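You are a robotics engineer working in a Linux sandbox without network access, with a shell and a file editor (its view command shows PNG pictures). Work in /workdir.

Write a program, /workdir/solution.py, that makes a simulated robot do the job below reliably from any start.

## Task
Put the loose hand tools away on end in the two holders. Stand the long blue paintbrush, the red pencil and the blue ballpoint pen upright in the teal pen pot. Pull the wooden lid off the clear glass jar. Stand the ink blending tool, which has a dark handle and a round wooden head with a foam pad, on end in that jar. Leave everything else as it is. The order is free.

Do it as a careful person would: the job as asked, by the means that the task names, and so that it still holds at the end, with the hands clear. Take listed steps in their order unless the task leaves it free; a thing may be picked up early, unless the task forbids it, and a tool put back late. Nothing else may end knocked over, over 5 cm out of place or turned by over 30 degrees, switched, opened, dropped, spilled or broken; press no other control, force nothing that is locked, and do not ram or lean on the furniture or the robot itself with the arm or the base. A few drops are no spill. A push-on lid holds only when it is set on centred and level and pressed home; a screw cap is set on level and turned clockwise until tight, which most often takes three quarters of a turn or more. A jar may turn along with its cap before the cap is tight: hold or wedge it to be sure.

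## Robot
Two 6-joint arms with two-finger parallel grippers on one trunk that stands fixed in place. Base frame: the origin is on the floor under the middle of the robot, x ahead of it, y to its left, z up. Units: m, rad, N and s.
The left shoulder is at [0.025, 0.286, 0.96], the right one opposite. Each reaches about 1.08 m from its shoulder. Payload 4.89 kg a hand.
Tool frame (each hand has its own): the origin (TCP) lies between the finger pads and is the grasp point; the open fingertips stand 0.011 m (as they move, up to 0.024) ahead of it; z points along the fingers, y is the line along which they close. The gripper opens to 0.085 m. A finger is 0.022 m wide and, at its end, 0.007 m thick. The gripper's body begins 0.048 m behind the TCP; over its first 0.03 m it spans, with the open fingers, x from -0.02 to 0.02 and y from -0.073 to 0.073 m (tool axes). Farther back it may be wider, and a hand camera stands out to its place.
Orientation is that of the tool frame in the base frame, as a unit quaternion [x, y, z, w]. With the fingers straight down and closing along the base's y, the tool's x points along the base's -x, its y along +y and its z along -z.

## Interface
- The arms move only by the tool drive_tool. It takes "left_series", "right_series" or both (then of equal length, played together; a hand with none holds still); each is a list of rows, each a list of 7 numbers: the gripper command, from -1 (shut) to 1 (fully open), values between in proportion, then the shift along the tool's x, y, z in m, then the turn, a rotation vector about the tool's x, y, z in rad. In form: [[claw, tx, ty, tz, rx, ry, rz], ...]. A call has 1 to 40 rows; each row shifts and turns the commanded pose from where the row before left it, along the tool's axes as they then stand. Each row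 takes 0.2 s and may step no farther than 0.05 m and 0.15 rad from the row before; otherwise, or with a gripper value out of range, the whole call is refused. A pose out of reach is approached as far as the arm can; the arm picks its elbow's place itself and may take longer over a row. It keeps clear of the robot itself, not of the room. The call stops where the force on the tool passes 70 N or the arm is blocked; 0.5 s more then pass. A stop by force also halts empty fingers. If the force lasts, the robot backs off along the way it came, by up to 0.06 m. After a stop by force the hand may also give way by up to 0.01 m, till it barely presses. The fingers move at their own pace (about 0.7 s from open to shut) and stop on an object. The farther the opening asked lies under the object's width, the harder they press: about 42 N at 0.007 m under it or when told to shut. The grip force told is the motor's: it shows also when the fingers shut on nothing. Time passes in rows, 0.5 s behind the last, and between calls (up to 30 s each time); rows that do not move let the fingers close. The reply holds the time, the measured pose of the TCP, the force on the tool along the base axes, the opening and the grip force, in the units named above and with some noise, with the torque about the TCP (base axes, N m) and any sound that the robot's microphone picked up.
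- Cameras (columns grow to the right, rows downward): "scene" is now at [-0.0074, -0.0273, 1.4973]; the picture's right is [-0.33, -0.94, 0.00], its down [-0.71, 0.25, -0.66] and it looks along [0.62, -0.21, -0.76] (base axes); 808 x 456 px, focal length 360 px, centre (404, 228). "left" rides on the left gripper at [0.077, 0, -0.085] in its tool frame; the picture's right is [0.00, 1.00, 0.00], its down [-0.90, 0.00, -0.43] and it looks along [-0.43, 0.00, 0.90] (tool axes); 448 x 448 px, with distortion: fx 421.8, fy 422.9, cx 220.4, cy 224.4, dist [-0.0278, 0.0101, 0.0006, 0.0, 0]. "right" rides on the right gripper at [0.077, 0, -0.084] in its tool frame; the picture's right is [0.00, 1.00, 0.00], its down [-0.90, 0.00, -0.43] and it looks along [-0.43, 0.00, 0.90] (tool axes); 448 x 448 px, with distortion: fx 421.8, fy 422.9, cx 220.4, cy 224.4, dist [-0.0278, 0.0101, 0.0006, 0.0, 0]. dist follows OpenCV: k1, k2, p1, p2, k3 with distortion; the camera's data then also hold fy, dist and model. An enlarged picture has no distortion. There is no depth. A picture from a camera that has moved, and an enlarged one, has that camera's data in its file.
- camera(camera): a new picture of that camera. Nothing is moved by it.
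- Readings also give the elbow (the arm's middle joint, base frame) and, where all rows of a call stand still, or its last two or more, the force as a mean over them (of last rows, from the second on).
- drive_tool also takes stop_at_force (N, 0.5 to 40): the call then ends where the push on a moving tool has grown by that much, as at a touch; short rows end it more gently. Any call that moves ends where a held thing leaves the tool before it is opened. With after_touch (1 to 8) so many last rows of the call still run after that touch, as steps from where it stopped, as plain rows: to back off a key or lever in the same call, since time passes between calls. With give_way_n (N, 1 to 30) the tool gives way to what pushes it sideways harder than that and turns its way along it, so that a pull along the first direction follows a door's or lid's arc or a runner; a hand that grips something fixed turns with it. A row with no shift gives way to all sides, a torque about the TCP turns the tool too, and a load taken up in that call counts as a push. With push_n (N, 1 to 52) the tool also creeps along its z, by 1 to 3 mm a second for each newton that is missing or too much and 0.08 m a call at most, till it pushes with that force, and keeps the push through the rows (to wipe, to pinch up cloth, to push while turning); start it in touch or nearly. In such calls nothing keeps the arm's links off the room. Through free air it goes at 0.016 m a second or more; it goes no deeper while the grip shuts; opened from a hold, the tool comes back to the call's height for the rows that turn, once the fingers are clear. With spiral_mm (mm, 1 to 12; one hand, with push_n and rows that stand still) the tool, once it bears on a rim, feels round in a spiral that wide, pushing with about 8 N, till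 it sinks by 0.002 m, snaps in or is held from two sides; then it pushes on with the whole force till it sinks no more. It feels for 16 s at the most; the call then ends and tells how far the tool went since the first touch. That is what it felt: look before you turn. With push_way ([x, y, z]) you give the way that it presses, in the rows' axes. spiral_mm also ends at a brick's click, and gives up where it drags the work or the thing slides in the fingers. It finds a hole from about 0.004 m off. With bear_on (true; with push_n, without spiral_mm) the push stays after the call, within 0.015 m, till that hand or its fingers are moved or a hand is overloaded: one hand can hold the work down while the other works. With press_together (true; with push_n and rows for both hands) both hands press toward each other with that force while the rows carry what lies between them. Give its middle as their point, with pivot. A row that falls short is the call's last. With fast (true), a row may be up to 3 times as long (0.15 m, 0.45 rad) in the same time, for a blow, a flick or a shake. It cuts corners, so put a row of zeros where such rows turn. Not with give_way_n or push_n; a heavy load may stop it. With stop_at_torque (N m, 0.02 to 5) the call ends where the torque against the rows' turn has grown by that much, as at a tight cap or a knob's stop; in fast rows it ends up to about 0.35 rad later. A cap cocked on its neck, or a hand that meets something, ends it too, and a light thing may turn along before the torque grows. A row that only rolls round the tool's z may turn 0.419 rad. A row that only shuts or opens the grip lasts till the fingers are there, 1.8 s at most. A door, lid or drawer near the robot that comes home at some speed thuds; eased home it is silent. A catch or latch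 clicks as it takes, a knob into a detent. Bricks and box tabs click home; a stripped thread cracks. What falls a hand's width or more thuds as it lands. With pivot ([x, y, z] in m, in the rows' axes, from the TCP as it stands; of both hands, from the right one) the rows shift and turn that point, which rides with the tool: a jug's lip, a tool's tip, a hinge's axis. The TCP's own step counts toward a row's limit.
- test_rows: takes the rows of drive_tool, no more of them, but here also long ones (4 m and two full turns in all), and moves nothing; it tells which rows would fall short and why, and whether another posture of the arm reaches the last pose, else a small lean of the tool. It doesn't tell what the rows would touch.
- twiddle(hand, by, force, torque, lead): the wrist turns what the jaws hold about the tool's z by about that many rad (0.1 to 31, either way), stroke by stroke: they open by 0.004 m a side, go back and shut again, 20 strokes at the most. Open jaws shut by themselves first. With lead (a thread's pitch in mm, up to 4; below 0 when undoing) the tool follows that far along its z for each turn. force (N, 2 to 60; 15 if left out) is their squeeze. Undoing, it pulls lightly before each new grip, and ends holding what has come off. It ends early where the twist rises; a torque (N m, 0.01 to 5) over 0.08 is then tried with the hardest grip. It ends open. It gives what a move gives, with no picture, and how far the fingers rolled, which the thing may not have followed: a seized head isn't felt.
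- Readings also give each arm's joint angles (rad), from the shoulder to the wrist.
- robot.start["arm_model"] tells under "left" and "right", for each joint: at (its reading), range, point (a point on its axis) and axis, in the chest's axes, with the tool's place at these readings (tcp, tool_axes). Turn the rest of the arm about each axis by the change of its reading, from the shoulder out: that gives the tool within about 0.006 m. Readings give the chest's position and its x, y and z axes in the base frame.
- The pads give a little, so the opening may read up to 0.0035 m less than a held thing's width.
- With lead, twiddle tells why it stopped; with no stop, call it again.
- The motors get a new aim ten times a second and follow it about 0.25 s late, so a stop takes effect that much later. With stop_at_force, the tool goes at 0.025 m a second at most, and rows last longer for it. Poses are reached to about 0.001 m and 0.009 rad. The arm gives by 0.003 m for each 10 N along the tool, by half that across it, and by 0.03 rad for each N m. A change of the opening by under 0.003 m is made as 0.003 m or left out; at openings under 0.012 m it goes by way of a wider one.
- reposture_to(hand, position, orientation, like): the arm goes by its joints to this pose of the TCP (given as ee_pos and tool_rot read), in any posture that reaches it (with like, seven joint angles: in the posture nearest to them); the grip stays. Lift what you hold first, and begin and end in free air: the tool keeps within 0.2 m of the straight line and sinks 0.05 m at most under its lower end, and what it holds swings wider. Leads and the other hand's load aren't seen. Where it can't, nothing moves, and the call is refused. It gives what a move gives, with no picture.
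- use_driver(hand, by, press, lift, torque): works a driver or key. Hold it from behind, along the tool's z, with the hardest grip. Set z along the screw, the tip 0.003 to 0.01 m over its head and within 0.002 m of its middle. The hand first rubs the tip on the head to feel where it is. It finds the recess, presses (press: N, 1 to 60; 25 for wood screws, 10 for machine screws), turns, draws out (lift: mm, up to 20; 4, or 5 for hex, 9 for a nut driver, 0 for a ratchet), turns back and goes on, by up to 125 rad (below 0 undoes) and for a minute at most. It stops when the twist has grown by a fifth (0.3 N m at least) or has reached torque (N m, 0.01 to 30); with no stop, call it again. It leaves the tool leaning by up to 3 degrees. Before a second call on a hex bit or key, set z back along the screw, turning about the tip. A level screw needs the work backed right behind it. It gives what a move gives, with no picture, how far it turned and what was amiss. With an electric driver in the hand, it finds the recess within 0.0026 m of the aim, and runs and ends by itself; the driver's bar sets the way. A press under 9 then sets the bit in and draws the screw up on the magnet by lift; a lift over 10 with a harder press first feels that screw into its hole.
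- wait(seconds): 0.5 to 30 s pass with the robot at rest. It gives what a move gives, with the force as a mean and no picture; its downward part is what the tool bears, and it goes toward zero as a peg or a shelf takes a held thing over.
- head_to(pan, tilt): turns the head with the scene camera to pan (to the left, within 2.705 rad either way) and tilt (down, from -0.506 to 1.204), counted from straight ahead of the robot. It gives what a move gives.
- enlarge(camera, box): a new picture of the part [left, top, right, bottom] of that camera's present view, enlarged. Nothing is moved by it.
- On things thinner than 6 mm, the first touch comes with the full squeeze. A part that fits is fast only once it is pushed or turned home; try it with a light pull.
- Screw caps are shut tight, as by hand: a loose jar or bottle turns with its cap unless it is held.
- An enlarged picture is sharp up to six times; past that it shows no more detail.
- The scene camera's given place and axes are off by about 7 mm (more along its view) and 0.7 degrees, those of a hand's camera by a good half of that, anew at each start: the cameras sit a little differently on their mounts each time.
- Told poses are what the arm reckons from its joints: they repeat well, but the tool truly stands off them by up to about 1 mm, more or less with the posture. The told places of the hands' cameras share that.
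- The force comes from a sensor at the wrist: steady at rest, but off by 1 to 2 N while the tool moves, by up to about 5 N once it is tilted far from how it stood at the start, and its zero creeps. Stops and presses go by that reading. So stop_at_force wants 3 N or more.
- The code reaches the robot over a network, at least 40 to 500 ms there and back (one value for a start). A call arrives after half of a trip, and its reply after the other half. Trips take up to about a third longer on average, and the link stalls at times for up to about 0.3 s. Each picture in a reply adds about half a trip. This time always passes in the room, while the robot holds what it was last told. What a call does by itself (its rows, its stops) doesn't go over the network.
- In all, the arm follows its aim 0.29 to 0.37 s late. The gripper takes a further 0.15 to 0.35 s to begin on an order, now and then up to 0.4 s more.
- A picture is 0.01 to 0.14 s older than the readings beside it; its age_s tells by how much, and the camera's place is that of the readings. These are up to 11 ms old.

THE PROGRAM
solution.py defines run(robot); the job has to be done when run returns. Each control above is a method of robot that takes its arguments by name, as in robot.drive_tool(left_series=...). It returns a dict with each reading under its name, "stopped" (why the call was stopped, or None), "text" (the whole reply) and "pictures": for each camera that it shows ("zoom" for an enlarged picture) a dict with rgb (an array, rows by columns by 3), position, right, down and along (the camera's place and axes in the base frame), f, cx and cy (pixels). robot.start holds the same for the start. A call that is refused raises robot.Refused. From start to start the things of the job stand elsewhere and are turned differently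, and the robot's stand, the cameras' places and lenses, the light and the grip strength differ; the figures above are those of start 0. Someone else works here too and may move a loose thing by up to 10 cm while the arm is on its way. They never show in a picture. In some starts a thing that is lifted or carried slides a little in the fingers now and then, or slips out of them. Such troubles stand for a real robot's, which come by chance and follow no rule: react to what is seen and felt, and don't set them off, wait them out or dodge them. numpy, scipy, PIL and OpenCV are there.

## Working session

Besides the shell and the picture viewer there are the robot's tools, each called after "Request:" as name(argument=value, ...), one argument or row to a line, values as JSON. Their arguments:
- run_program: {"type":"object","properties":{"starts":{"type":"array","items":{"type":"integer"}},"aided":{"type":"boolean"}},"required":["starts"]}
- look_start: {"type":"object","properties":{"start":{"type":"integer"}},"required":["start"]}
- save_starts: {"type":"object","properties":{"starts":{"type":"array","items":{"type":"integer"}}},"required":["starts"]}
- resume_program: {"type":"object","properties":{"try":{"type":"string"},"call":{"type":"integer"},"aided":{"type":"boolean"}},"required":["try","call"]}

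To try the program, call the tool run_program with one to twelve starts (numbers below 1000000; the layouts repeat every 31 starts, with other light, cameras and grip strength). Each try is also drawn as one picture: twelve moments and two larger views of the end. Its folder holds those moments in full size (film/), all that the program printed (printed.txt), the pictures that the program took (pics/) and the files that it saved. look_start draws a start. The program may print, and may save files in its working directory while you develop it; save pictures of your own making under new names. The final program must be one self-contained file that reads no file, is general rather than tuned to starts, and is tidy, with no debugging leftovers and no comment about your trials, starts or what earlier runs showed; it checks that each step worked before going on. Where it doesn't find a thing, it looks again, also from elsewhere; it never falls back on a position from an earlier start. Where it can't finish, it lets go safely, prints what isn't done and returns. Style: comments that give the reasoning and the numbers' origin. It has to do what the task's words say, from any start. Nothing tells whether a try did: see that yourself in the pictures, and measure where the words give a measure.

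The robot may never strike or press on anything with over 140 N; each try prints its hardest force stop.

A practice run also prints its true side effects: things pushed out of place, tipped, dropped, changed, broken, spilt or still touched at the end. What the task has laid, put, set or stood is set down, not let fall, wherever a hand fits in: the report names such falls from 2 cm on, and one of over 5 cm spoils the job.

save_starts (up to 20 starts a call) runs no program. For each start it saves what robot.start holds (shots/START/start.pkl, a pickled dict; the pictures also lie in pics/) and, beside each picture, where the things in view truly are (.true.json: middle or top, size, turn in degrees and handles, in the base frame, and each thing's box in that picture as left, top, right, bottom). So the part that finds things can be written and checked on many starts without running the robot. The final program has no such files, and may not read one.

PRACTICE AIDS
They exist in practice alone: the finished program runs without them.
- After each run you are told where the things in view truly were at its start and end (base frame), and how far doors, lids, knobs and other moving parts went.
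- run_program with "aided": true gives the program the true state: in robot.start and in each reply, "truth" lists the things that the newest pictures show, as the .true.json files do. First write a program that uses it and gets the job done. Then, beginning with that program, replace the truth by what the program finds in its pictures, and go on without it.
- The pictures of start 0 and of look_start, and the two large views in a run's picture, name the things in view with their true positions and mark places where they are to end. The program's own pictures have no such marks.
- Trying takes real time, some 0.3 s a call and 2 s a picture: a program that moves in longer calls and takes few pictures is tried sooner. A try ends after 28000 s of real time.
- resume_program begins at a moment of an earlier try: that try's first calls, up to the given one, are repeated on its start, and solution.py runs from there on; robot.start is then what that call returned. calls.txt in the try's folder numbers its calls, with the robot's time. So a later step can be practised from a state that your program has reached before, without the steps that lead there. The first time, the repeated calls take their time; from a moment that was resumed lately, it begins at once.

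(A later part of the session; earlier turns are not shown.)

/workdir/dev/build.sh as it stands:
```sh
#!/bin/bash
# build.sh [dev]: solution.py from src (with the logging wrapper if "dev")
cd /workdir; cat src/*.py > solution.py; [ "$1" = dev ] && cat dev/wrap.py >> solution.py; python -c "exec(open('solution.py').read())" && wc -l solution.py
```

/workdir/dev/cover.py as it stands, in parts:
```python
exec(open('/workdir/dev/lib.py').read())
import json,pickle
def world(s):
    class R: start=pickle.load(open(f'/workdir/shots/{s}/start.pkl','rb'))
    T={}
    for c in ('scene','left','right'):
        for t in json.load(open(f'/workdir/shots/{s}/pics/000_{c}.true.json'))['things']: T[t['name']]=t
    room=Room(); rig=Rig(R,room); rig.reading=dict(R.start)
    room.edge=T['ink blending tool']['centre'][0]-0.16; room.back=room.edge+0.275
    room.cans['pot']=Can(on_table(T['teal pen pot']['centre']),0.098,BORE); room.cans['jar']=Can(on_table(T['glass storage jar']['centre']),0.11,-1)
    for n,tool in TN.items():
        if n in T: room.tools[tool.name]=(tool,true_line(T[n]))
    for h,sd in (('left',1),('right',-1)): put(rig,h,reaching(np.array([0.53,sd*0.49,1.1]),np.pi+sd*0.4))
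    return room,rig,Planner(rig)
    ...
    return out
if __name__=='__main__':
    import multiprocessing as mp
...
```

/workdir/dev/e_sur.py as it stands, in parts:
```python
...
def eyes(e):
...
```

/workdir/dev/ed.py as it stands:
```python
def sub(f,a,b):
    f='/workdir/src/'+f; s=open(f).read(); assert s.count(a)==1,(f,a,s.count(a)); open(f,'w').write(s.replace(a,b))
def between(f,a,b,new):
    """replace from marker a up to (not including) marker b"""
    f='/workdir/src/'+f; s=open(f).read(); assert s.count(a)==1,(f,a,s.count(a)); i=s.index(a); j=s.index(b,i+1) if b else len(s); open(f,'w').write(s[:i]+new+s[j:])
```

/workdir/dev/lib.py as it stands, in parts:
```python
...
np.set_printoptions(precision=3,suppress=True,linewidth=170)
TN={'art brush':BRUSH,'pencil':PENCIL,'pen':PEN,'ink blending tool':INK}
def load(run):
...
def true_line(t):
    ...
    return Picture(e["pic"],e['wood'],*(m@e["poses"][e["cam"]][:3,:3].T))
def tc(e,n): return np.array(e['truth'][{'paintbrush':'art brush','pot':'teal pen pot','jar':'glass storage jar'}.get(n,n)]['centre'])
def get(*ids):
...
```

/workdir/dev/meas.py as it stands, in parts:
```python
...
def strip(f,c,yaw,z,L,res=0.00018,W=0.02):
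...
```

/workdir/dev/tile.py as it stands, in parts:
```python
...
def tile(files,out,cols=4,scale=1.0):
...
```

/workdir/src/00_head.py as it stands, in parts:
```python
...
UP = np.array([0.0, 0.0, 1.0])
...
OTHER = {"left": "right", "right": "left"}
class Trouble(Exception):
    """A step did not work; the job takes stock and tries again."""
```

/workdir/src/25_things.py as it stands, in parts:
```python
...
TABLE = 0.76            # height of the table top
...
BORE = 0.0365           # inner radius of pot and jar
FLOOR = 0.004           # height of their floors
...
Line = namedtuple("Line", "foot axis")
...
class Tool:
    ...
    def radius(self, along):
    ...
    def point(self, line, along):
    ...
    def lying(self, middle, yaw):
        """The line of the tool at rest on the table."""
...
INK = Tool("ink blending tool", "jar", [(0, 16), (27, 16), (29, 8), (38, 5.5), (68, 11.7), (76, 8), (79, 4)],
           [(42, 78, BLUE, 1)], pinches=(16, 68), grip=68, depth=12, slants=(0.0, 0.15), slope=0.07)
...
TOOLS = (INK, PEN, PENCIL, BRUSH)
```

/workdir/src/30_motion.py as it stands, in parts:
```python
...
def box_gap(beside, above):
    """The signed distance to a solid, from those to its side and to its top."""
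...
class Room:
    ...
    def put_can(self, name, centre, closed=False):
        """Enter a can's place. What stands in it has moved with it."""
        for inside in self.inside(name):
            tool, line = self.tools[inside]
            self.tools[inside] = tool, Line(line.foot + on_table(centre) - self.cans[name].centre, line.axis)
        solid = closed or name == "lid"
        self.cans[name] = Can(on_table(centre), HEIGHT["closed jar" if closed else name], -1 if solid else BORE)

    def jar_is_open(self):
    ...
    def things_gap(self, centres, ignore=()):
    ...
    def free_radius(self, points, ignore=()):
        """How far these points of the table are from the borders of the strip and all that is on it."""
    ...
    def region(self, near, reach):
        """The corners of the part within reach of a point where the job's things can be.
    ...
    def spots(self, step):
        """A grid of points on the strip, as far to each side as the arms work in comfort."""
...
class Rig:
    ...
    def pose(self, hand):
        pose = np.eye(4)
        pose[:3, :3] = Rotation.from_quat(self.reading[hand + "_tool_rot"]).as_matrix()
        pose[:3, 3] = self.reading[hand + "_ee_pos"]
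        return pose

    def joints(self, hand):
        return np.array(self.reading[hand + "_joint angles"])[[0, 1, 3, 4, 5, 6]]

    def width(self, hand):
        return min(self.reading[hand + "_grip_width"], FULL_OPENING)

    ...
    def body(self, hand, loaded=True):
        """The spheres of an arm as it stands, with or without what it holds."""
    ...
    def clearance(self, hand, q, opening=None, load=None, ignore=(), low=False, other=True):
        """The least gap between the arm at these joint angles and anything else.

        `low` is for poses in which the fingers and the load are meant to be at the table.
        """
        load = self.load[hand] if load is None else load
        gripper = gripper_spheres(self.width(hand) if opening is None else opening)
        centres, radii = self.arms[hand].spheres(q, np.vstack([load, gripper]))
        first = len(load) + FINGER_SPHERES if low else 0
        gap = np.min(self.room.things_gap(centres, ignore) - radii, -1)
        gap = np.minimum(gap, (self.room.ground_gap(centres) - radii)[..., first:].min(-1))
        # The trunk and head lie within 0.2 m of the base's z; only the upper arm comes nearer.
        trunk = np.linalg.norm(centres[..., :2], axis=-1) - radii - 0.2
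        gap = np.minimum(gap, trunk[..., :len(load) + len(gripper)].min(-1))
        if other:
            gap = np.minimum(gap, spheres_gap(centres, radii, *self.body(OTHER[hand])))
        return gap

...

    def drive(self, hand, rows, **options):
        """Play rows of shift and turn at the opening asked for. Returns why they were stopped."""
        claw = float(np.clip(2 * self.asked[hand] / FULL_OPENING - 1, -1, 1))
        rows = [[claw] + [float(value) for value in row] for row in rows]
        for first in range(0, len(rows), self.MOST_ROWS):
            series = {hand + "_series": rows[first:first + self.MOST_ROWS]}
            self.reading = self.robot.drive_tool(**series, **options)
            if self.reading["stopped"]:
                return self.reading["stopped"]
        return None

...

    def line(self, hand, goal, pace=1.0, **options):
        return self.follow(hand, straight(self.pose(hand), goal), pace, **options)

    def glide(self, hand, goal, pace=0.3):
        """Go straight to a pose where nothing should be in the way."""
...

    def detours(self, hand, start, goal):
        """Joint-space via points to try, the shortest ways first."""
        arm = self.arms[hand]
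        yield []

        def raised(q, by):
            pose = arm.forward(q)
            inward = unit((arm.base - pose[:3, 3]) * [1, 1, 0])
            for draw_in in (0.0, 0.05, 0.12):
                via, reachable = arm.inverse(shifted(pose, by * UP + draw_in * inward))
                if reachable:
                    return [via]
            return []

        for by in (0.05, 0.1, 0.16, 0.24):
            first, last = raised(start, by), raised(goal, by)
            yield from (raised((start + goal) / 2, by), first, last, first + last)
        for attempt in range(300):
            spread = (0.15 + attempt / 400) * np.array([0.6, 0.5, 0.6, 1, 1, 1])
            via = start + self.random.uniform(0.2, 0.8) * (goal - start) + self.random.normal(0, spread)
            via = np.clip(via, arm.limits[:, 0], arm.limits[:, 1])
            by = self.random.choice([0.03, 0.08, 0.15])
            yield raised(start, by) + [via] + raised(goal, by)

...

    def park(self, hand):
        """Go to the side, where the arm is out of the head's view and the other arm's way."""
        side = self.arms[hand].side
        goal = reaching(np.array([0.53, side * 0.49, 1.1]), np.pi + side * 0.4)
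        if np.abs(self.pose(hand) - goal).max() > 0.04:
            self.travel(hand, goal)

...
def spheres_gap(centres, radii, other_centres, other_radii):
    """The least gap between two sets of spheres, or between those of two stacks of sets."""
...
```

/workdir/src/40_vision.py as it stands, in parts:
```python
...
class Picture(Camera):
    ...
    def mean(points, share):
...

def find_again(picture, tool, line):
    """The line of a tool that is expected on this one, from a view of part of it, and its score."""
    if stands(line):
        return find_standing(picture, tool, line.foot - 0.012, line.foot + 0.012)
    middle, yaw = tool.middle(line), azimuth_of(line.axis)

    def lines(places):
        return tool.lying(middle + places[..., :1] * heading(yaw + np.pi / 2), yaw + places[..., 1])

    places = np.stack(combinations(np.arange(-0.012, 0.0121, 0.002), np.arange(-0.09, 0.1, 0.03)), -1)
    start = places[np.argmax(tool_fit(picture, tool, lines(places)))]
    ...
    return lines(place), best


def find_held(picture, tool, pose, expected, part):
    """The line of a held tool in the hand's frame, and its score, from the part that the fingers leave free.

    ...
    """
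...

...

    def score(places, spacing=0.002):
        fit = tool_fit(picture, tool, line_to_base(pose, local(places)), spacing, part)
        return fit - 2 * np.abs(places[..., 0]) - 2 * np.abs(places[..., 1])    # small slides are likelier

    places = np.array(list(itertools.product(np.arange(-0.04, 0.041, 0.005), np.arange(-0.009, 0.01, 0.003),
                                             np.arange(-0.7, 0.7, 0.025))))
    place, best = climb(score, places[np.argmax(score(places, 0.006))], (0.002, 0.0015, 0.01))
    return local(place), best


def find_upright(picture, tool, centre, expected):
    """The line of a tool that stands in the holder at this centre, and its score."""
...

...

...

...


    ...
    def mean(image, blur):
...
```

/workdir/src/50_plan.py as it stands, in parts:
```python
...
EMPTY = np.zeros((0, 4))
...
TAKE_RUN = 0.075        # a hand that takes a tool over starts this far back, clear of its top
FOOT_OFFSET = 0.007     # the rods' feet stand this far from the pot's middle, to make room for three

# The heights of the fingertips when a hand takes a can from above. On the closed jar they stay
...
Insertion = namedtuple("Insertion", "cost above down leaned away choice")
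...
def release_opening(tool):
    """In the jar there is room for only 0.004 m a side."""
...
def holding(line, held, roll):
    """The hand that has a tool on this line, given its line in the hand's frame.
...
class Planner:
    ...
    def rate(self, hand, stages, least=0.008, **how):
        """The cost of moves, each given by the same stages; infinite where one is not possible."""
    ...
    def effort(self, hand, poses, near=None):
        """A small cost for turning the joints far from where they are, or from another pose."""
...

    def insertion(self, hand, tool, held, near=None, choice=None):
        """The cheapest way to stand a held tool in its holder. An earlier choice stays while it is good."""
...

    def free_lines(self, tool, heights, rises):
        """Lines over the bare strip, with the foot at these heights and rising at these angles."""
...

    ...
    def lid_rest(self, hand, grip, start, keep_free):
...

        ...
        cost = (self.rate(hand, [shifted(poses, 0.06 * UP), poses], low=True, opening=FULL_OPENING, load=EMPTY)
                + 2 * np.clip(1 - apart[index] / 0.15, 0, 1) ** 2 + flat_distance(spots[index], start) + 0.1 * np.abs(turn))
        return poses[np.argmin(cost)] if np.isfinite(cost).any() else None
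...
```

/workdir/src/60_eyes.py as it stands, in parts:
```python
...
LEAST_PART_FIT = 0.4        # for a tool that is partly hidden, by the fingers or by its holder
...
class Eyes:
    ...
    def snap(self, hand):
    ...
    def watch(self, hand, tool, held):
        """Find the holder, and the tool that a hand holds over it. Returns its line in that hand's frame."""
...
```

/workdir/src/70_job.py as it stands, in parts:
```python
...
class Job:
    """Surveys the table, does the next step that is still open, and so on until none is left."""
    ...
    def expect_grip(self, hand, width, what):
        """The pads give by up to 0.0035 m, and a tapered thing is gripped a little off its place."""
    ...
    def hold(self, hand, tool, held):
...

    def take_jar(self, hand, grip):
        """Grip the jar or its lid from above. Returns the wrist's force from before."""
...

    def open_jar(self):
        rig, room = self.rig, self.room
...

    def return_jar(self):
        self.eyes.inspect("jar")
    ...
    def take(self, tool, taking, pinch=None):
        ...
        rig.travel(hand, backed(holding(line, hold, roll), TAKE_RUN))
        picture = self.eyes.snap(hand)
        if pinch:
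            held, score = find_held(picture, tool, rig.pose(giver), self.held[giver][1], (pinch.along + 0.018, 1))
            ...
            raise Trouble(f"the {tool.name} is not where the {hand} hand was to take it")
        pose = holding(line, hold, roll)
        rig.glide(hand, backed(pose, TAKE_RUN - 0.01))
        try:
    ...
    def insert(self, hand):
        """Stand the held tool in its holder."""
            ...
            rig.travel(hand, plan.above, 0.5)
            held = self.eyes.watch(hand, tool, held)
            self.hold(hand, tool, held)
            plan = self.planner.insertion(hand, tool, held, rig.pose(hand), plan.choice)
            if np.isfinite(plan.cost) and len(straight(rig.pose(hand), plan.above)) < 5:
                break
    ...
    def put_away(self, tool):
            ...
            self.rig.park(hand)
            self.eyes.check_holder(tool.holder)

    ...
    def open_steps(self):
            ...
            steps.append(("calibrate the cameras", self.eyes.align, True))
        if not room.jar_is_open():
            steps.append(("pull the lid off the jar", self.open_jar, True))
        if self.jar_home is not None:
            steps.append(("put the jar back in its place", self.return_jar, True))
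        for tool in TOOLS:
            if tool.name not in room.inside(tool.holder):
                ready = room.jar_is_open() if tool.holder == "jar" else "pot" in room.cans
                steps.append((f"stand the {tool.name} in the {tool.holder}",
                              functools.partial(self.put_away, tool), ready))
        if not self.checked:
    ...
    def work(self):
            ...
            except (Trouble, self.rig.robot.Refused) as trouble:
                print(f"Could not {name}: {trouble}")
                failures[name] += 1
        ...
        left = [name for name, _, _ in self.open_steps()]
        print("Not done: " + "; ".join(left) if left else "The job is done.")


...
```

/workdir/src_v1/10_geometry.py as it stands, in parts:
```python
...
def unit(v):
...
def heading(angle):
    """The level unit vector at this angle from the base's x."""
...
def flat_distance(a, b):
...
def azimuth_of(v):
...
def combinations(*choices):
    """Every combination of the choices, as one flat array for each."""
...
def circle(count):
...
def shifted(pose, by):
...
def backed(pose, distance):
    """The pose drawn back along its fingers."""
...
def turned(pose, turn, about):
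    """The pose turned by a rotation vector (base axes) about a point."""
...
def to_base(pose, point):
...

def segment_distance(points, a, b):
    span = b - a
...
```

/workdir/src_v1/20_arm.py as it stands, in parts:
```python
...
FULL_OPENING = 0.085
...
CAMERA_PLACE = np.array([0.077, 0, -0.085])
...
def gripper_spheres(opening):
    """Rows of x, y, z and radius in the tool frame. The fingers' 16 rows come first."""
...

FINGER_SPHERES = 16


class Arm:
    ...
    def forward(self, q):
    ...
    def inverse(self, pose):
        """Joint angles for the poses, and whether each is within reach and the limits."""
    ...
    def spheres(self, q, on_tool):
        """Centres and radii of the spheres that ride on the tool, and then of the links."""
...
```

```bash
cd /workdir/dev; export OMP_NUM_THREADS=1 OPENBLAS_NUM_THREADS=1; python - <<'E'
exec(open('/workdir/dev/ed.py').read())
# ---- body model
sub('30_motion.py','''        # The trunk and head lie within 0.2 m of the base's z; only the upper arm comes nearer.
        trunk = np.linalg.norm(centres[..., :2], axis=-1) - radii - 0.2
        gap = np.minimum(gap, trunk[..., :len(load) + len(gripper)].min(-1))
''','''        # The head lies within 0.2 m of the base's z, and the shoulders' beam reaches 0.17 m ahead.
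        # Only the upper arm comes nearer. The hand has no business under the table top either.
        beam = box_gap(centres[..., 0] - 0.17, centres[..., 2] - 1.0)
        trunk = np.minimum(np.linalg.norm(centres[..., :2], axis=-1) - 0.2, beam) - radii
        on_tool = len(load) + len(gripper)
        gap = np.minimum(gap, np.minimum(trunk[..., :on_tool].min(-1), trunk[..., -WRIST_SPHERES:].min(-1)))
        gap = np.minimum(gap, centres[..., :on_tool, 2].min(-1) - TABLE + 0.02)
''')
sub('20_arm.py','FINGER_SPHERES = 16\n','FINGER_SPHERES = 16\nWRIST_SPHERES = 12      # the last of an arm\'s spheres\n')
between('30_motion.py','    def drive(self','    def line(self','''    def series(self, hand, rows):
        """Rows of shift and turn as the robot takes them, at the opening asked for."""
        claw = float(np.clip(2 * self.asked[hand] / FULL_OPENING - 1, -1, 1))
        return {hand + "_series": [[claw] + [float(value) for value in row] for row in rows]}

    def drive(self, hand, rows, **options):
        """Play rows of shift and turn. Returns why they were stopped, if they were."""
        for first in range(0, len(rows), self.MOST_ROWS):
            self.reading = self.robot.drive_tool(**self.series(hand, rows[first:first + self.MOST_ROWS]), **options)
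            if self.reading["stopped"]:
                return self.reading["stopped"]
        return None

    def follow(self, hand, path, pace=1.0, **options):
        """Go along a path of poses that starts where the hand is, easing in and out."""
        steps = np.linalg.norm(rows_along(path).reshape(-1, 2, 3), axis=-1) / [self.ROW_SHIFT, self.ROW_TURN]
        along = np.concatenate([[0], np.cumsum(steps.max(-1) / pace + 1e-9)])
        weights = [0.3, 0.7] + [1.0] * max(int(np.ceil(along[-1] - 2)), 0) + [0.7, 0.3]
        marks = np.minimum(np.cumsum([0] + weights) / sum(weights), 1) * along[-1]
        poses = np.tile(np.eye(4), (len(marks), 1, 1))
        poses[:, :3, 3] = np.stack([np.interp(marks, along, column) for column in path[:, :3, 3].T], -1)
        poses[:, :3, :3] = Slerp(along, Rotation.from_matrix(path[:, :3, :3]))(marks).as_matrix()
        return self.drive(hand, rows_along(poses), **options)

''')
between('30_motion.py','    def detours(self','    def park(self','''    def ways(self, hand, start, goal, ignore):
        """Paths of poses between two sets of joint angles that keep clear, the simplest first."""
        arm = self.arms[hand]
        ends = arm.forward(np.array([start, goal]))
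        at_ends = self.clearance(hand, np.array([start, goal]), ignore=ignore)

        def through(*corners):
            return np.vstack([np.linspace(a, b, int(np.abs(b - a).max() / 0.025) + 2)[:-1]
                              for a, b in zip(corners, corners[1:])] + [corners[-1]])

        def clear(*corners, over_table=True):
            q = through(*corners)
            path = arm.forward(q)
            # A load stays over the table if it can, so that a slip does not lose it.
            if len(self.load[hand]) and over_table:
                middle = self.load[hand][:, :3].mean(0)
                if to_base(path, middle)[:, 0].min() < min(self.room.edge + 0.04, *to_base(ends, middle)[:, 0]) - 0.005:
                    return False
            # Close to its ends a path may be as tight as they are.
            gone = np.linalg.norm(path[:, None, :3, 3] - ends[:, :3, 3], axis=-1)
            need = np.minimum(self.MARGIN, np.min(at_ends + 0.15 * gone, axis=1)) - 0.003
            return np.all(self.clearance(hand, q, ignore=ignore) >= need)

        def raised(q, by):
            pose = arm.forward(q)
            inward = unit((arm.base - pose[:3, 3]) * [1, 1, 0])
            vias, reachable = arm.inverse(shifted(pose, by * UP + np.outer([0, 0.05, 0.12], inward)))
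            return list(vias[reachable][:1])

        simple = [[]]
        for by in (0.05, 0.1, 0.16, 0.24):
            first, last = raised(start, by), raised(goal, by)
            simple += [raised((start + goal) / 2, by), first, last, first + last]
        yield from (arm.forward(through(start, *vias, goal)) for vias in simple if clear(start, *vias, goal))

        # Else a tree of clear ways grows from either end, toward chance postures, until they meet.
        trees = [[start]], [[goal]]
        for attempt in range(1500):
            own, other = trees[attempt % 2], trees[1 - attempt % 2]
            target = start + self.random.random() * (goal - start) + self.random.normal(0, 0.3 + attempt / 1500, 6)
            branch = min(own, key=lambda branch: np.linalg.norm(branch[-1] - target))
            node = branch[-1] + self.random.uniform(0.05, 0.6) * unit(target - branch[-1])
            node = np.clip(node, *arm.limits.T)
            check = functools.partial(clear, over_table=attempt < 700)
            if not check(branch[-1], node):
                continue
            own.append(branch + [node])
            meeting = min(other, key=lambda branch: np.linalg.norm(branch[-1] - node))
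            if check(node, meeting[-1]):
                corners = (own[-1] + meeting[::-1])[::1 - 2 * (attempt % 2)]
                short = [0]
                while short[-1] < len(corners) - 1:         # cut the corners that can be cut
                    short.append(next(to for to in range(len(corners) - 1, 0, -1)
                                      if to == short[-1] + 1 or check(corners[short[-1]], corners[to])))
                yield arm.forward(through(*(corners[index] for index in short)))

    def travel(self, hand, goal, pace=1.0, ignore=()):
        """Go to a pose through free air, by the first way that the robot too finds no fault with."""
        arm = self.arms[hand]
        start, (end, reachable) = arm.inverse(self.pose(hand))[0], arm.inverse(goal)
        for path in itertools.islice(self.ways(hand, start, end, ignore), 12 if reachable else 0):
            rows = rows_along(path[np.unique(np.linspace(0, len(path) - 1, self.MOST_ROWS).round().astype(int))])
            if "would fall short" not in self.robot.test_rows(**self.series(hand, rows))["text"]:
                break
        else:
            raise Trouble(f"no clear way for the {hand} arm")
        stopped = self.follow(hand, path, pace)
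        if stopped:
            raise Trouble(f"the {hand} arm was stopped: {stopped}")
        miss = np.linalg.norm(self.pose(hand)[:3, 3] - goal[:3, 3])
        if miss > 0.02:
            raise Trouble(f"the {hand} arm fell {miss:.2f} m short")

''')
sub('10_geometry.py','def segment_distance(','''def rows_along(path):
    """The shift and the turn from each pose of a path to the next, along its own axes."""
    steps = np.linalg.inv(path[:-1]) @ path[1:]
    return np.hstack([steps[:, :3, 3], Rotation.from_matrix(steps[:, :3, :3]).as_rotvec()])


def segment_distance(''')
# ---- hand-over without a look
between('70_job.py','''        picture = self.eyes.snap(hand)
        if pinch:''','''        pose = holding(line, hold, roll)
        rig.glide(hand, backed(pose, TAKE_RUN - 0.01))''','''        # A pinched tool that is still there is within a few mm of its place. This hand sees it
        # nearly end on and could not tell that better.
        if pinch:
            self.expect_grip(giver, 2 * tool.radius(pinch.along), tool.name)
        else:
            line, score = find_again(self.eyes.snap(hand), tool, line)
            if score < LEAST_PART_FIT:
                raise Trouble(f"the {tool.name} is not where it was")
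''')
sub('40_vision.py','''        return fit - 2 * np.abs(places[..., 0]) - 2 * np.abs(places[..., 1])    # small slides are likelier

    places = np.array(list(itertools.product(np.arange(-0.04, 0.041, 0.005), np.arange(-0.009, 0.01, 0.003),
                                             np.arange(-0.7, 0.7, 0.025))))
''','''        # Small slides are likelier. The brush's thin foot is easily missed and must not pass for one.
        return fit - 10 * np.abs(places[..., 0]) - 3 * np.abs(places[..., 1])

    places = np.stack(combinations(np.linspace(-0.024, 0.024, 13), np.linspace(-0.009, 0.009, 7),
                                   np.linspace(-0.7, 0.7, 57)), -1)
''')
# ---- find missing tools first
sub('70_job.py','''        if not room.jar_is_open():
            steps.append(("pull''','''        for tool in TOOLS:
            if tool.name not in room.tools:         # hidden from the head; the arms must know to avoid it
                steps.append((f"find the {tool.name}", functools.partial(self.eyes.inspect, tool.name), True))
        if not room.jar_is_open():
            steps.append(("pull''')
# ---- insertion
between('50_plan.py','    def insertion(self','    def free_lines','''    def leanings(self, tool):
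        """For 12 directions of leaning a rod in the pot: the best place for its foot, the turn and a cost.

        It is leaned until it nearly rests on the rim, best away from the robot. Its foot goes a
        little beyond the middle, or it would roll round the rim, and aside from the other rods.
        """
        pot, inside = self.room.cans["pot"], self.room.inside("pot")
        back, aside = combinations((0.003, 0.009, 0.016), np.linspace(-0.018, 0.018, 7))
        toward = heading(circle(12))[:, None]
        across = np.cross(UP, toward)
        foot = pot.centre + FLOOR * UP - back[:, None] * toward + aside[:, None] * across
        lean = np.arctan((np.sqrt((BORE - tool.girth) ** 2 - aside ** 2) + back - 0.002) / (pot.height - FLOOR))
        cost = 0.15 * (1 - toward[..., 0]) + 8 * back + 12 * np.abs(aside)
        others = [name for name in [*self.room.cans, *self.room.tools] if name not in inside]
        for angle in (0 * lean[:, None], lean[:, None] / 2, lean[:, None]):
            points = tool.points(Line(foot, np.cos(angle) * UP + np.sin(angle) * toward), 40)
            gap = self.room.things_gap(points, others) - tool.radius(np.linspace(0, tool.length, 40))
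            cost = cost + 0.5 * np.clip(1 - gap.min(-1) / 0.008, 0, 2) ** 2
        best = np.arange(12), np.argmin(cost, 1)
        return foot[best], (lean[:, None] * across)[best], cost[best]

    def insertion(self, hand, tool, held, near=None, choice=None):
        """The cheapest way to stand a held tool in its holder. An earlier choice stays while it is good."""
        holder = self.room.cans[tool.holder]
        if tool.holder == "jar":
            # The fingers reach into the jar too. It is they that have to be in its middle.
            roll, offset = combinations(circle(24), (0, 0.003, 0.006))
            toward = unit(holding(Line(holder.centre, UP), held, roll)[:, :3, 2] * [1, 1, 0])
            foot, lean, cost = holder.centre + FLOOR * UP + offset[:, None] * toward, 0 * toward, offset
        else:
            roll, index = combinations(circle(24), np.arange(12))
            foot, lean, cost = (values[index] for values in self.leanings(tool))
        down = holding(Line(foot, UP), held, roll)
        leaned = turned(down, lean, foot)
        inside = map(self.room.tools.get, self.room.inside(tool.holder))
        tops = [other.point(line, other.length)[2] for other, line in inside]
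        above = shifted(down, (max([TABLE + holder.height] + tops) + 0.025 - TABLE) * UP)
        away = shifted(down, TAKE_RUN * UP) if tool.holder == "jar" else backed(leaned, TAKE_RUN)
        cost = cost + self.rate(hand, [above, down, leaned, away], 0.001, load=EMPTY,
                                opening=release_opening(tool), ignore=[tool.name], other=False)
        if near is not None:
            cost = cost + self.effort(hand, above, near)
        best = choice if choice is not None and cost[choice] < cost.min() + 0.6 + self.whim else np.argmin(cost)
        return Insertion(cost[best], above[best], down[best], leaned[best], away[best], best)

''')
sub('50_plan.py',"FOOT_OFFSET = 0.007     # the rods' feet stand this far from the pot's middle, to make room for three\n",'')
sub('50_plan.py','''+ 2 * np.clip(1 - apart[index] / 0.15, 0, 1) ** 2 + flat_distance(spots[index], start) + 0.1 * np.abs(turn))''','''+ 3 * np.clip(1 - apart[index] / 0.14, 0, 1) ** 2 + 2.5 * flat_distance(spots[index], start)
                + 0.1 * np.abs(turn))''')
E
cat > sim.py <<'E'
"""kinematic stand-in: whole job with true perception; reports troubles, least clearances, loaded times"""
exec(open('/workdir/dev/lib.py').read())
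import json,pickle,types,io,traceback
class Fake:
    class Refused(Exception): pass
    def __init__(s,start): s.start=start; s.r=dict(start); s.t=0; s.bad=[]; s.loaded={}
    def test_rows(s,**k): return {'text':'ok'}
    def drive_tool(s,left_series=None,right_series=None,**o):
        hand='left' if left_series else 'right'; rows=np.array(left_series or right_series); rig=s.rig
        assert len(rows)<=40 and np.linalg.norm(rows[:,1:4],axis=1).max()<=.05 and np.linalg.norm(rows[:,4:],axis=1).max()<=.15
        P=rig.pose(hand); path=[]
        for r in rows:
            M=np.eye(4); M[:3,:3]=Rotation.from_rotvec(r[4:]).as_matrix(); M[:3,3]=r[1:4]; P=P@M; path.append(P)
        q,ok=rig.arms[hand].inverse(np.array(path)); s.t+=.2*len(rows)+.8
        st='/'.join(f.name for f in traceback.extract_stack() if f.name in ('open_jar','lay_lid','return_jar','pick','take','grasp','insert','let_go','watch','check_holder','inspect','park','travel','take_jar'))
        if len(rig.load[hand]): k=s.job.held[hand][0].name[:4]+('P' if 'grasp' in st else '') if hand in s.job.held else 'lid'; s.loaded[k]=s.loaded.get(k,0)+.2*len(rows)*(np.abs(rows[:,1:]).max()>0)
        lim=rig.arms[hand].limits; over=np.maximum(lim[:,0]-q,q-lim[:,1]).max()
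        if over>.03: s.bad.append('limit %.2f j%d %s'%(over,np.maximum(lim[:,0]-q,q-lim[:,1]).max(0).argmax(),st))
        w=(rows[0,0]+1)/2*.085; r=dict(s.r); 
        if w>0: r[hand+'_grip_width']=w
        g=spheres_gap(*rig.arms[hand].spheres(q,gripper_spheres(rig.width(hand))),*rig.body(OTHER[hand],False)).min()
        if g<.003: s.bad.append('arms %.0f %s'%(g*1000,st))
        ig=[s.job.now]+['jar']*('jar' in st)+['lid']*('lay_lid' in st)
        g=rig.clearance(hand,q,load=EMPTY,ignore=ig,low=True,other=False).min()
        if g<-.001: s.bad.append('room %.0f %s %s'%(g*1000,s.job.now,st))
        r.update({hand+'_joint angles':np.insert(q[-1],2,0),hand+'_ee_pos':P[:3,3],hand+'_tool_rot':Rotation.from_matrix(P[:3,:3]).as_quat(),'stopped':None})
        s.r=r; return r
def truth(s):
    T={}
    for c in ('scene','left','right'):
        for t in json.load(open(f'/workdir/shots/{s}/pics/000_{c}.true.json'))['things']: T[t['name']]=t
    return T
def main(seed):
    s=seed%31; T=truth(s); rnd=np.random.default_rng(seed)
    robot=Fake(pickle.load(open(f'/workdir/shots/{s}/start.pkl','rb'))); job=Job(robot); room,rig,eyes=job.room,job.rig,job.eyes; robot.rig=rig; robot.job=job; job.now=''
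    room.edge=T['ink blending tool']['centre'][0]-0.165+rnd.normal(0,.004); room.back=room.edge+0.28
    room.put_can('pot',np.array(T['teal pen pot']['centre'])); room.put_can('jar',np.array(T['glass storage jar']['centre']),True)
    for n,tool in TN.items(): room.tools[tool.name]=(tool,true_line(T[n]))
    moved=''
    if seed>=31:      # someone has moved a thing
        for _ in range(300):
            n=rnd.choice(list(room.tools)+list(room.cans)); d=rnd.uniform(.04,.1)*heading(rnd.uniform(0,7))
            if n in room.cans:
                c=room.cans[n].centre+d
                if room.free_radius(c,[n])>.05: room.put_can(n,c,n=='jar'); moved=n; break
            else:
                tool,l=room.tools[n]; l=tool.lying(tool.middle(l)+d,azimuth_of(l.axis)+rnd.normal(0,.3))
                if room.free_radius(tool.points(l),[n]).min()>.02: room.tools[n]=tool,l; moved=n; break
    eyes.head_shift=np.zeros(3); eyes.survey=lambda:None; pic0=types.SimpleNamespace(erase=lambda *a:0)
    eyes.snap=lambda h:types.SimpleNamespace(position=to_base(rig.pose(h),CAMERA_PLACE),erase=lambda *a:0); eyes.zoom=lambda p:(robot.bad.append('head view'),pic0)[1]
    def fit_can(pics,kind,near,reach):
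        if kind=='closed jar' and reach==.015: return None
        return room.cans[kind.split()[-1]].centre
    eyes.fit_can=fit_can; eyes.spot_tools=lambda *a:{n:l for n,(t,l) in room.tools.items()}
    G=globals(); G['find_again']=lambda p,t,l:(l,1); G['find_held']=lambda p,t,pose,e,part:(e,1)
    def upright(p,tool,c,e):
        if tool is INK or flat_distance(e.foot,c)>.028: return e,1
        a=heading(azimuth_of(e.axis)+rnd.normal(0,.2)); f=c+FLOOR*UP-.032*a
        return (Line(f,unit(.066*a+.094*UP)),1) if rnd.random()<.7 else (e,1)
    G['find_upright']=upright
    rig.feel=lambda h,goal,last:bool(rig.line(h,goal,.2)) if last else False
    job.set_down=lambda h,pose,w:rig.line(h,pose,.2)
    def eg(h,w,what): robot.r[h+'_grip_width']=w; rig.reading=robot.r
    job.expect_grip=eg
    pa=job.put_away
    def put_away(tool): job.now=tool.name; pa(tool)
    job.put_away=put_away
    t0=time.process_time(); out=io.StringIO()
    with contextlib.redirect_stdout(out):
        try: job.work()
        except Exception: print(traceback.format_exc()[-600:])
    txt=out.getvalue().replace('The job is done.\n','').replace('Could not ','').strip().replace('\n',' || ')
    return '%3d %-6s t%.0f cpu%.0f %s %s %s'%(seed,moved[:6],robot.t,time.process_time()-t0,' '.join('%s%.0f'%x for x in robot.loaded.items()),robot.bad or '',txt[:600])
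if __name__=='__main__':
    import multiprocessing as mp
    a=sys.argv[1:]; seeds=range(int(a[1]),int(a[2])) if a[0]=='r' else [int(x) for x in a]
    with mp.Pool(2) as p:
        for o in p.imap(main,seeds): print(o,flush=True)
E
time python sim.py r 0 31
```

```text
  0        t391 cpu24 lid7 ink P5 ink 11 penP5 pen15 pencP2 penc17 painP2 pain15  
  1        t381 cpu18 lid9 ink P5 ink 11 penP3 pen13 pencP3 penc14 painP2 pain15  
  2        t399 cpu17 lid6 ink P6 ink 8 penP3 pen13 pencP2 penc15 painP2 pain17  
  3        t434 cpu22 lid5 ink P5 ink 12 penP3 pen13 pencP3 penc17 painP2 pain15  
  4        t433 cpu25 lid4 ink P5 ink 11 penP6 pen13 pencP3 penc14 painP4 pain23  
  5        t384 cpu21 lid4 ink P5 ink 9 penP3 pen12 pencP2 penc16 painP3 pain18  
  6        t394 cpu19 lid4 ink P5 ink 10 penP6 pen13 pencP2 penc15 painP2 pain19  
  7        t381 cpu20 lid6 ink P6 ink 10 penP3 pen14 pencP4 penc13 painP6 pain16  
  8        t392 cpu24 lid4 ink P5 ink 9 penP3 pen14 pencP2 penc17 painP7 pain17  
  9        t434 cpu23 lid5 ink P5 ink 9 penP3 pen12 pencP3 penc14 painP2 pain14  
 10        t390 cpu24 lid4 ink P5 ink 9 penP4 pen13 pencP3 penc14 painP2 pain14  
 11        t425 cpu37 lid5 ink P5 ink 12 penP3 pen13 pencP3 penc19 painP3 pain16  
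 12        t394 cpu22 lid7 ink P5 ink 9 penP4 pen13 pencP3 penc19 painP3 pain18  
 13        t397 cpu24 lid5 ink P5 ink 11 penP2 pen18 pencP5 penc11 painP6 pain15  
 14        t387 cpu17 lid4 ink P7 ink 11 penP3 pen13 pencP3 penc14 painP3 pain15 ['arms 1 insert', 'arms 1 insert', 'arms 1 insert', 'arms 2 insert'] 
 15        t430 cpu29 lid4 ink P6 ink 12 penP2 pen19 pencP3 penc15 painP3 pain15  
 16        t414 cpu27 lid4 ink P5 ink 12 penP3 pen13 pencP2 penc14 painP2 pain16  
 17        t447 cpu27 lid6 ink P5 ink 13 penP3 pen16 pencP2 penc15 painP6 pain15 ['arms -13 insert', 'arms -78 insert', 'arms -78 insert', 'arms -78 insert', 'arms -66 park/travel'] 
 18        t450 cpu30 lid5 ink P5 ink 12 penP6 pen16 pencP2 penc15 painP2 pain18  
 19        t385 cpu21 lid4 ink P5 ink 9 penP3 pen15 pencP2 penc15 painP4 pain13  
 20        t443 cpu30 lid9 ink P5 ink 13 penP2 pen17 pencP3 penc13 painP2 pain18  
 21        t384 cpu19 lid4 ink P5 ink 10 penP4 pen13 pencP2 penc15 painP3 pain16 ['arms -6 insert', 'arms -5 insert'] 
 22        t393 cpu28 lid5 ink P5 ink 9 penP3 pen13 pencP3 penc13 painP5 pain20  
 23        t404 cpu25 lid4 ink P5 ink 11 penP5 pen13 pencP2 penc14 painP6 pain14 ['arms -10 insert', 'arms -9 insert', 'arms -9 insert', 'arms -8 insert', 'arms -6 insert', 'arms -62 insert', 'arms -62 insert', 'arms -62 insert', 'arms -49 park/travel'] 
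 24        t441 cpu26 lid5 ink P5 ink 11 penP3 pen14 pencP3 penc12 painP2 pain18  
 25        t442 cpu25 lid10 ink P5 ink 12 penP3 pen13 pencP3 penc16 painP2 pain18  
 26        t395 cpu18 lid4 ink P5 ink 10 penP8 pen12 pencP5 penc13 painP2 pain15  
 27        t394 cpu19 lid5 ink P5 ink 9 penP3 pen16 pencP3 penc15 painP8 pain18  
 28        t439 cpu18 lid6 ink P6 ink 12 penP3 pen13 pencP5 penc13 painP4 pain15 ['arms -28 insert', 'arms -28 insert', 'arms -17 insert', 'arms -16 insert'] 
 29        t397 cpu22 lid4 ink P5 ink 10 penP6 pen13 pencP2 penc15 painP9 pain15  
 30        t426 cpu19 lid5 ink P5 ink 8 penP5 pen13 pencP2 penc16 painP3 pain18  
real	6m14.977s
user	11m17.418s
sys	0m43.521s
```

```bash
cd /workdir/dev; export OMP_NUM_THREADS=1 OPENBLAS_NUM_THREADS=1; python - <<'E'
exec(open('/workdir/dev/ed.py').read())
sub('70_job.py','''            held = self.eyes.watch(hand, tool, held)
            self.hold(hand, tool, held)
''','''            held = self.eyes.watch(hand, tool, held)
            self.hold(hand, tool, held)
            rig.park(OTHER[hand])
''')
E
./build.sh dev; nohup python sim.py r 31 93 > /tmp/sim1.txt 2>&1 &
```

```text
2151 solution.py
```

Request:
run_program(
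  starts=[5,14,17,23],
  aided=true,
)

```text
start 5: the program ran to its end; ended at 636 s after 319 calls; force stops 0; side effects: none; picture: runs/017_start5/film.png
truly, at the start (base frame, m): art brush middle [0.852, -0.088, 0.765], turned -94.0 degrees; teal pen pot middle [0.676, -0.195, 0.809], turned 147.0 degrees; pencil middle [0.701, 0.115, 0.764], turned 63.0 degrees; pen middle [0.661, -0.509, 0.765], turned -74.0 degrees; glass storage jar middle [0.783, -0.075, 0.807], turned -94.0 degrees; ink blending tool middle [0.794, 0.26, 0.775], turned -90.0 degrees; lid middle [0.783, -0.075, 0.857], turned -94.0 degrees
truly, at the end (base frame, m): art brush middle [0.648, -0.208, 0.858], turned -167.0 degrees; teal pen pot middle [0.675, -0.194, 0.809], turned 147.0 degrees; pencil middle [0.686, -0.206, 0.836], turned -55.0 degrees; pen middle [0.692, -0.182, 0.831], turned -147.0 degrees; glass storage jar middle [0.785, -0.076, 0.807], turned -95.0 degrees; ink blending tool middle [0.792, -0.076, 0.805], turned -127.0 degrees
truly, parts that move: embossing folder lid turns from 0 (shut) to 78 (open) degrees: -0 at the start, -0 to -0 on the way, -0 at the end; press bed slides from 0 (shut) to 165 (open) mm: 0 at the start, 0 to 0 on the way, 0 at the end; press crank turns from 0 (shut) to 360 (open) degrees: 0 at the start, 0 to 0 on the way, 0 at the end; bottom page margin turns from -150 (shut) to 150 (open) degrees: 0 at the start, 0 to 0 on the way, 0 at the end; lower page margin turns from -150 (shut) to 150 (open) degrees: -0 at the start, -0 to -0 on the way, -0 at the end
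The job is done.
calls 319 pics 64 real 814 cpu 93

start 14: the program ran to its end; ended at 816 s after 332 calls; force stops 0; side effects: none; picture: runs/017_start14/film.png
truly, at the start (base frame, m): art brush middle [0.866, 0.201, 0.765], turned -65.0 degrees; teal pen pot middle [0.916, -0.147, 0.809], turned 79.0 degrees; pencil middle [0.775, 0.201, 0.764], turned 87.0 degrees; pen middle [0.822, -0.367, 0.765], turned -91.0 degrees; glass storage jar middle [0.735, -0.163, 0.807], turned -142.0 degrees; ink blending tool middle [0.844, 0.36, 0.775], turned -90.0 degrees; lid middle [0.735, -0.163, 0.857], turned -142.0 degrees
truly, at the end (base frame, m): art brush middle [0.908, -0.172, 0.859], turned -83.0 degrees; teal pen pot middle [0.916, -0.142, 0.809], turned 79.0 degrees; pencil middle [0.918, -0.126, 0.836], turned 63.0 degrees; pen middle [0.921, -0.139, 0.822], turned -121.0 degrees; glass storage jar middle [0.736, -0.165, 0.807], turned -143.0 degrees; ink blending tool middle [0.735, -0.164, 0.805], turned 39.0 degrees
truly, parts that move: bottom page margin turns from -150 (shut) to 150 (open) degrees: 0 at the start, 0 to 0 on the way, 0 at the end; lower page margin turns from -150 (shut) to 150 (open) degrees: -0 at the start, -0 to -0 on the way, -0 at the end; embossing folder lid turns from 0 (shut) to 78 (open) degrees: -0 at the start, -0 to -0 on the way, -0 at the end; press bed slides from 0 (shut) to 165 (open) mm: 0 at the start, 0 to 0 on the way, 0 at the end; press crank turns from 0 (shut) to 360 (open) degrees: 0 at the start, 0 to 0 on the way, 0 at the end; dotted tape end turns from -70 (shut) to 70 (open) degrees: -0 at the start, -0 to -0 on the way, -0 at the end
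Could not stand the pencil in the pot: the pencil is not where it was
The job is done.
calls 332 pics 69 real 966 cpu 102

start 17: the program ran to its end; ended at 981 s after 444 calls; force stops 0; side effects: none; picture: runs/017_start17/film.png
truly, at the start (base frame, m): art brush middle [0.856, 0.248, 0.765], turned 4.0 degrees; teal pen pot middle [0.824, -0.135, 0.809], turned -66.0 degrees; pencil middle [0.681, 0.006, 0.764], turned -135.0 degrees; pen middle [0.67, -0.165, 0.765], turned 63.0 degrees; glass storage jar middle [0.842, -0.453, 0.807], turned 44.0 degrees; ink blending tool middle [0.794, 0.31, 0.775], turned -90.0 degrees; lid middle [0.842, -0.453, 0.857], turned 44.0 degrees
truly, at the end (base frame, m): art brush middle [0.794, -0.144, 0.856], turned -157.0 degrees; teal pen pot middle [0.824, -0.138, 0.809], turned -67.0 degrees; pencil middle [0.846, -0.144, 0.84], turned 10.0 degrees; pen middle [0.829, -0.138, 0.823], turned -155.0 degrees; glass storage jar middle [0.843, -0.454, 0.807], turned 45.0 degrees; ink blending tool middle [0.848, -0.453, 0.805], turned -154.0 degrees
truly, parts that move: bottom page margin turns from -150 (shut) to 150 (open) degrees: 0 at the start, 0 to 0 on the way, 0 at the end; lower page margin turns from -150 (shut) to 150 (open) degrees: -0 at the start, -0 to -0 on the way, -0 at the end; embossing folder lid turns from 0 (shut) to 78 (open) degrees: -0 at the start, -0 to -0 on the way, -0 at the end; press bed slides from 0 (shut) to 165 (open) mm: 0 at the start, 0 to 0 on the way, 0 at the end; press crank turns from 0 (shut) to 360 (open) degrees: 0 at the start, 0 to 0 on the way, 0 at the end
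Could not stand the pen in the pot: the right arm was stopped: stopped in row 17 (right hand): the held thing left the tool; the commanded pose is now the measured one
Could not stand the paintbrush in the pot: the left arm was stopped: stopped in row 4 (left hand): the held thing left the tool; the commanded pose is now the measured one
Could not stand the paintbrush in the pot: the left arm was stopped: stopped in row 22 (left hand): the held thing left the tool; the commanded pose is now the measured one
The job is done.
calls 444 pics 86 real 1166 cpu 125

start 23: the program ran to its end; ended at 695 s after 320 calls; force stops 0; side effects: none; picture: runs/017_start23/film.png
truly, at the start (base frame, m): art brush middle [0.81, 0.2, 0.765], turned 0.0 degrees; teal pen pot middle [0.775, -0.087, 0.809], turned 17.0 degrees; pencil middle [0.65, 0.302, 0.764], turned -96.0 degrees; pen middle [0.634, -0.496, 0.765], turned -155.0 degrees; glass storage jar middle [0.683, -0.326, 0.807], turned 107.0 degrees; ink blending tool middle [0.744, 0.26, 0.775], turned -90.0 degrees; lid middle [0.683, -0.326, 0.857], turned 107.0 degrees
truly, at the end (base frame, m): art brush middle [0.751, -0.068, 0.856], turned 151.0 degrees; teal pen pot middle [0.777, -0.086, 0.809], turned 15.0 degrees; pencil middle [0.768, -0.102, 0.837], turned -92.0 degrees; pen middle [0.783, -0.089, 0.823], turned -156.0 degrees; glass storage jar middle [0.683, -0.326, 0.807], turned 107.0 degrees; ink blending tool middle [0.683, -0.323, 0.805], turned -172.0 degrees
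truly, parts that move: embossing folder lid turns from 0 (shut) to 78 (open) degrees: -0 at the start, -0 to -0 on the way, -0 at the end; press bed slides from 0 (shut) to 165 (open) mm: 0 at the start, 0 to 0 on the way, 0 at the end; press crank turns from 0 (shut) to 360 (open) degrees: 0 at the start, 0 to 0 on the way, 0 at the end; bottom page margin turns from -150 (shut) to 150 (open) degrees: 0 at the start, 0 to 0 on the way, 0 at the end; lower page margin turns from -150 (shut) to 150 (open) degrees: -0 at the start, -0 to -0 on the way, -0 at the end
The job is done.
calls 320 pics 63 real 851 cpu 94
```

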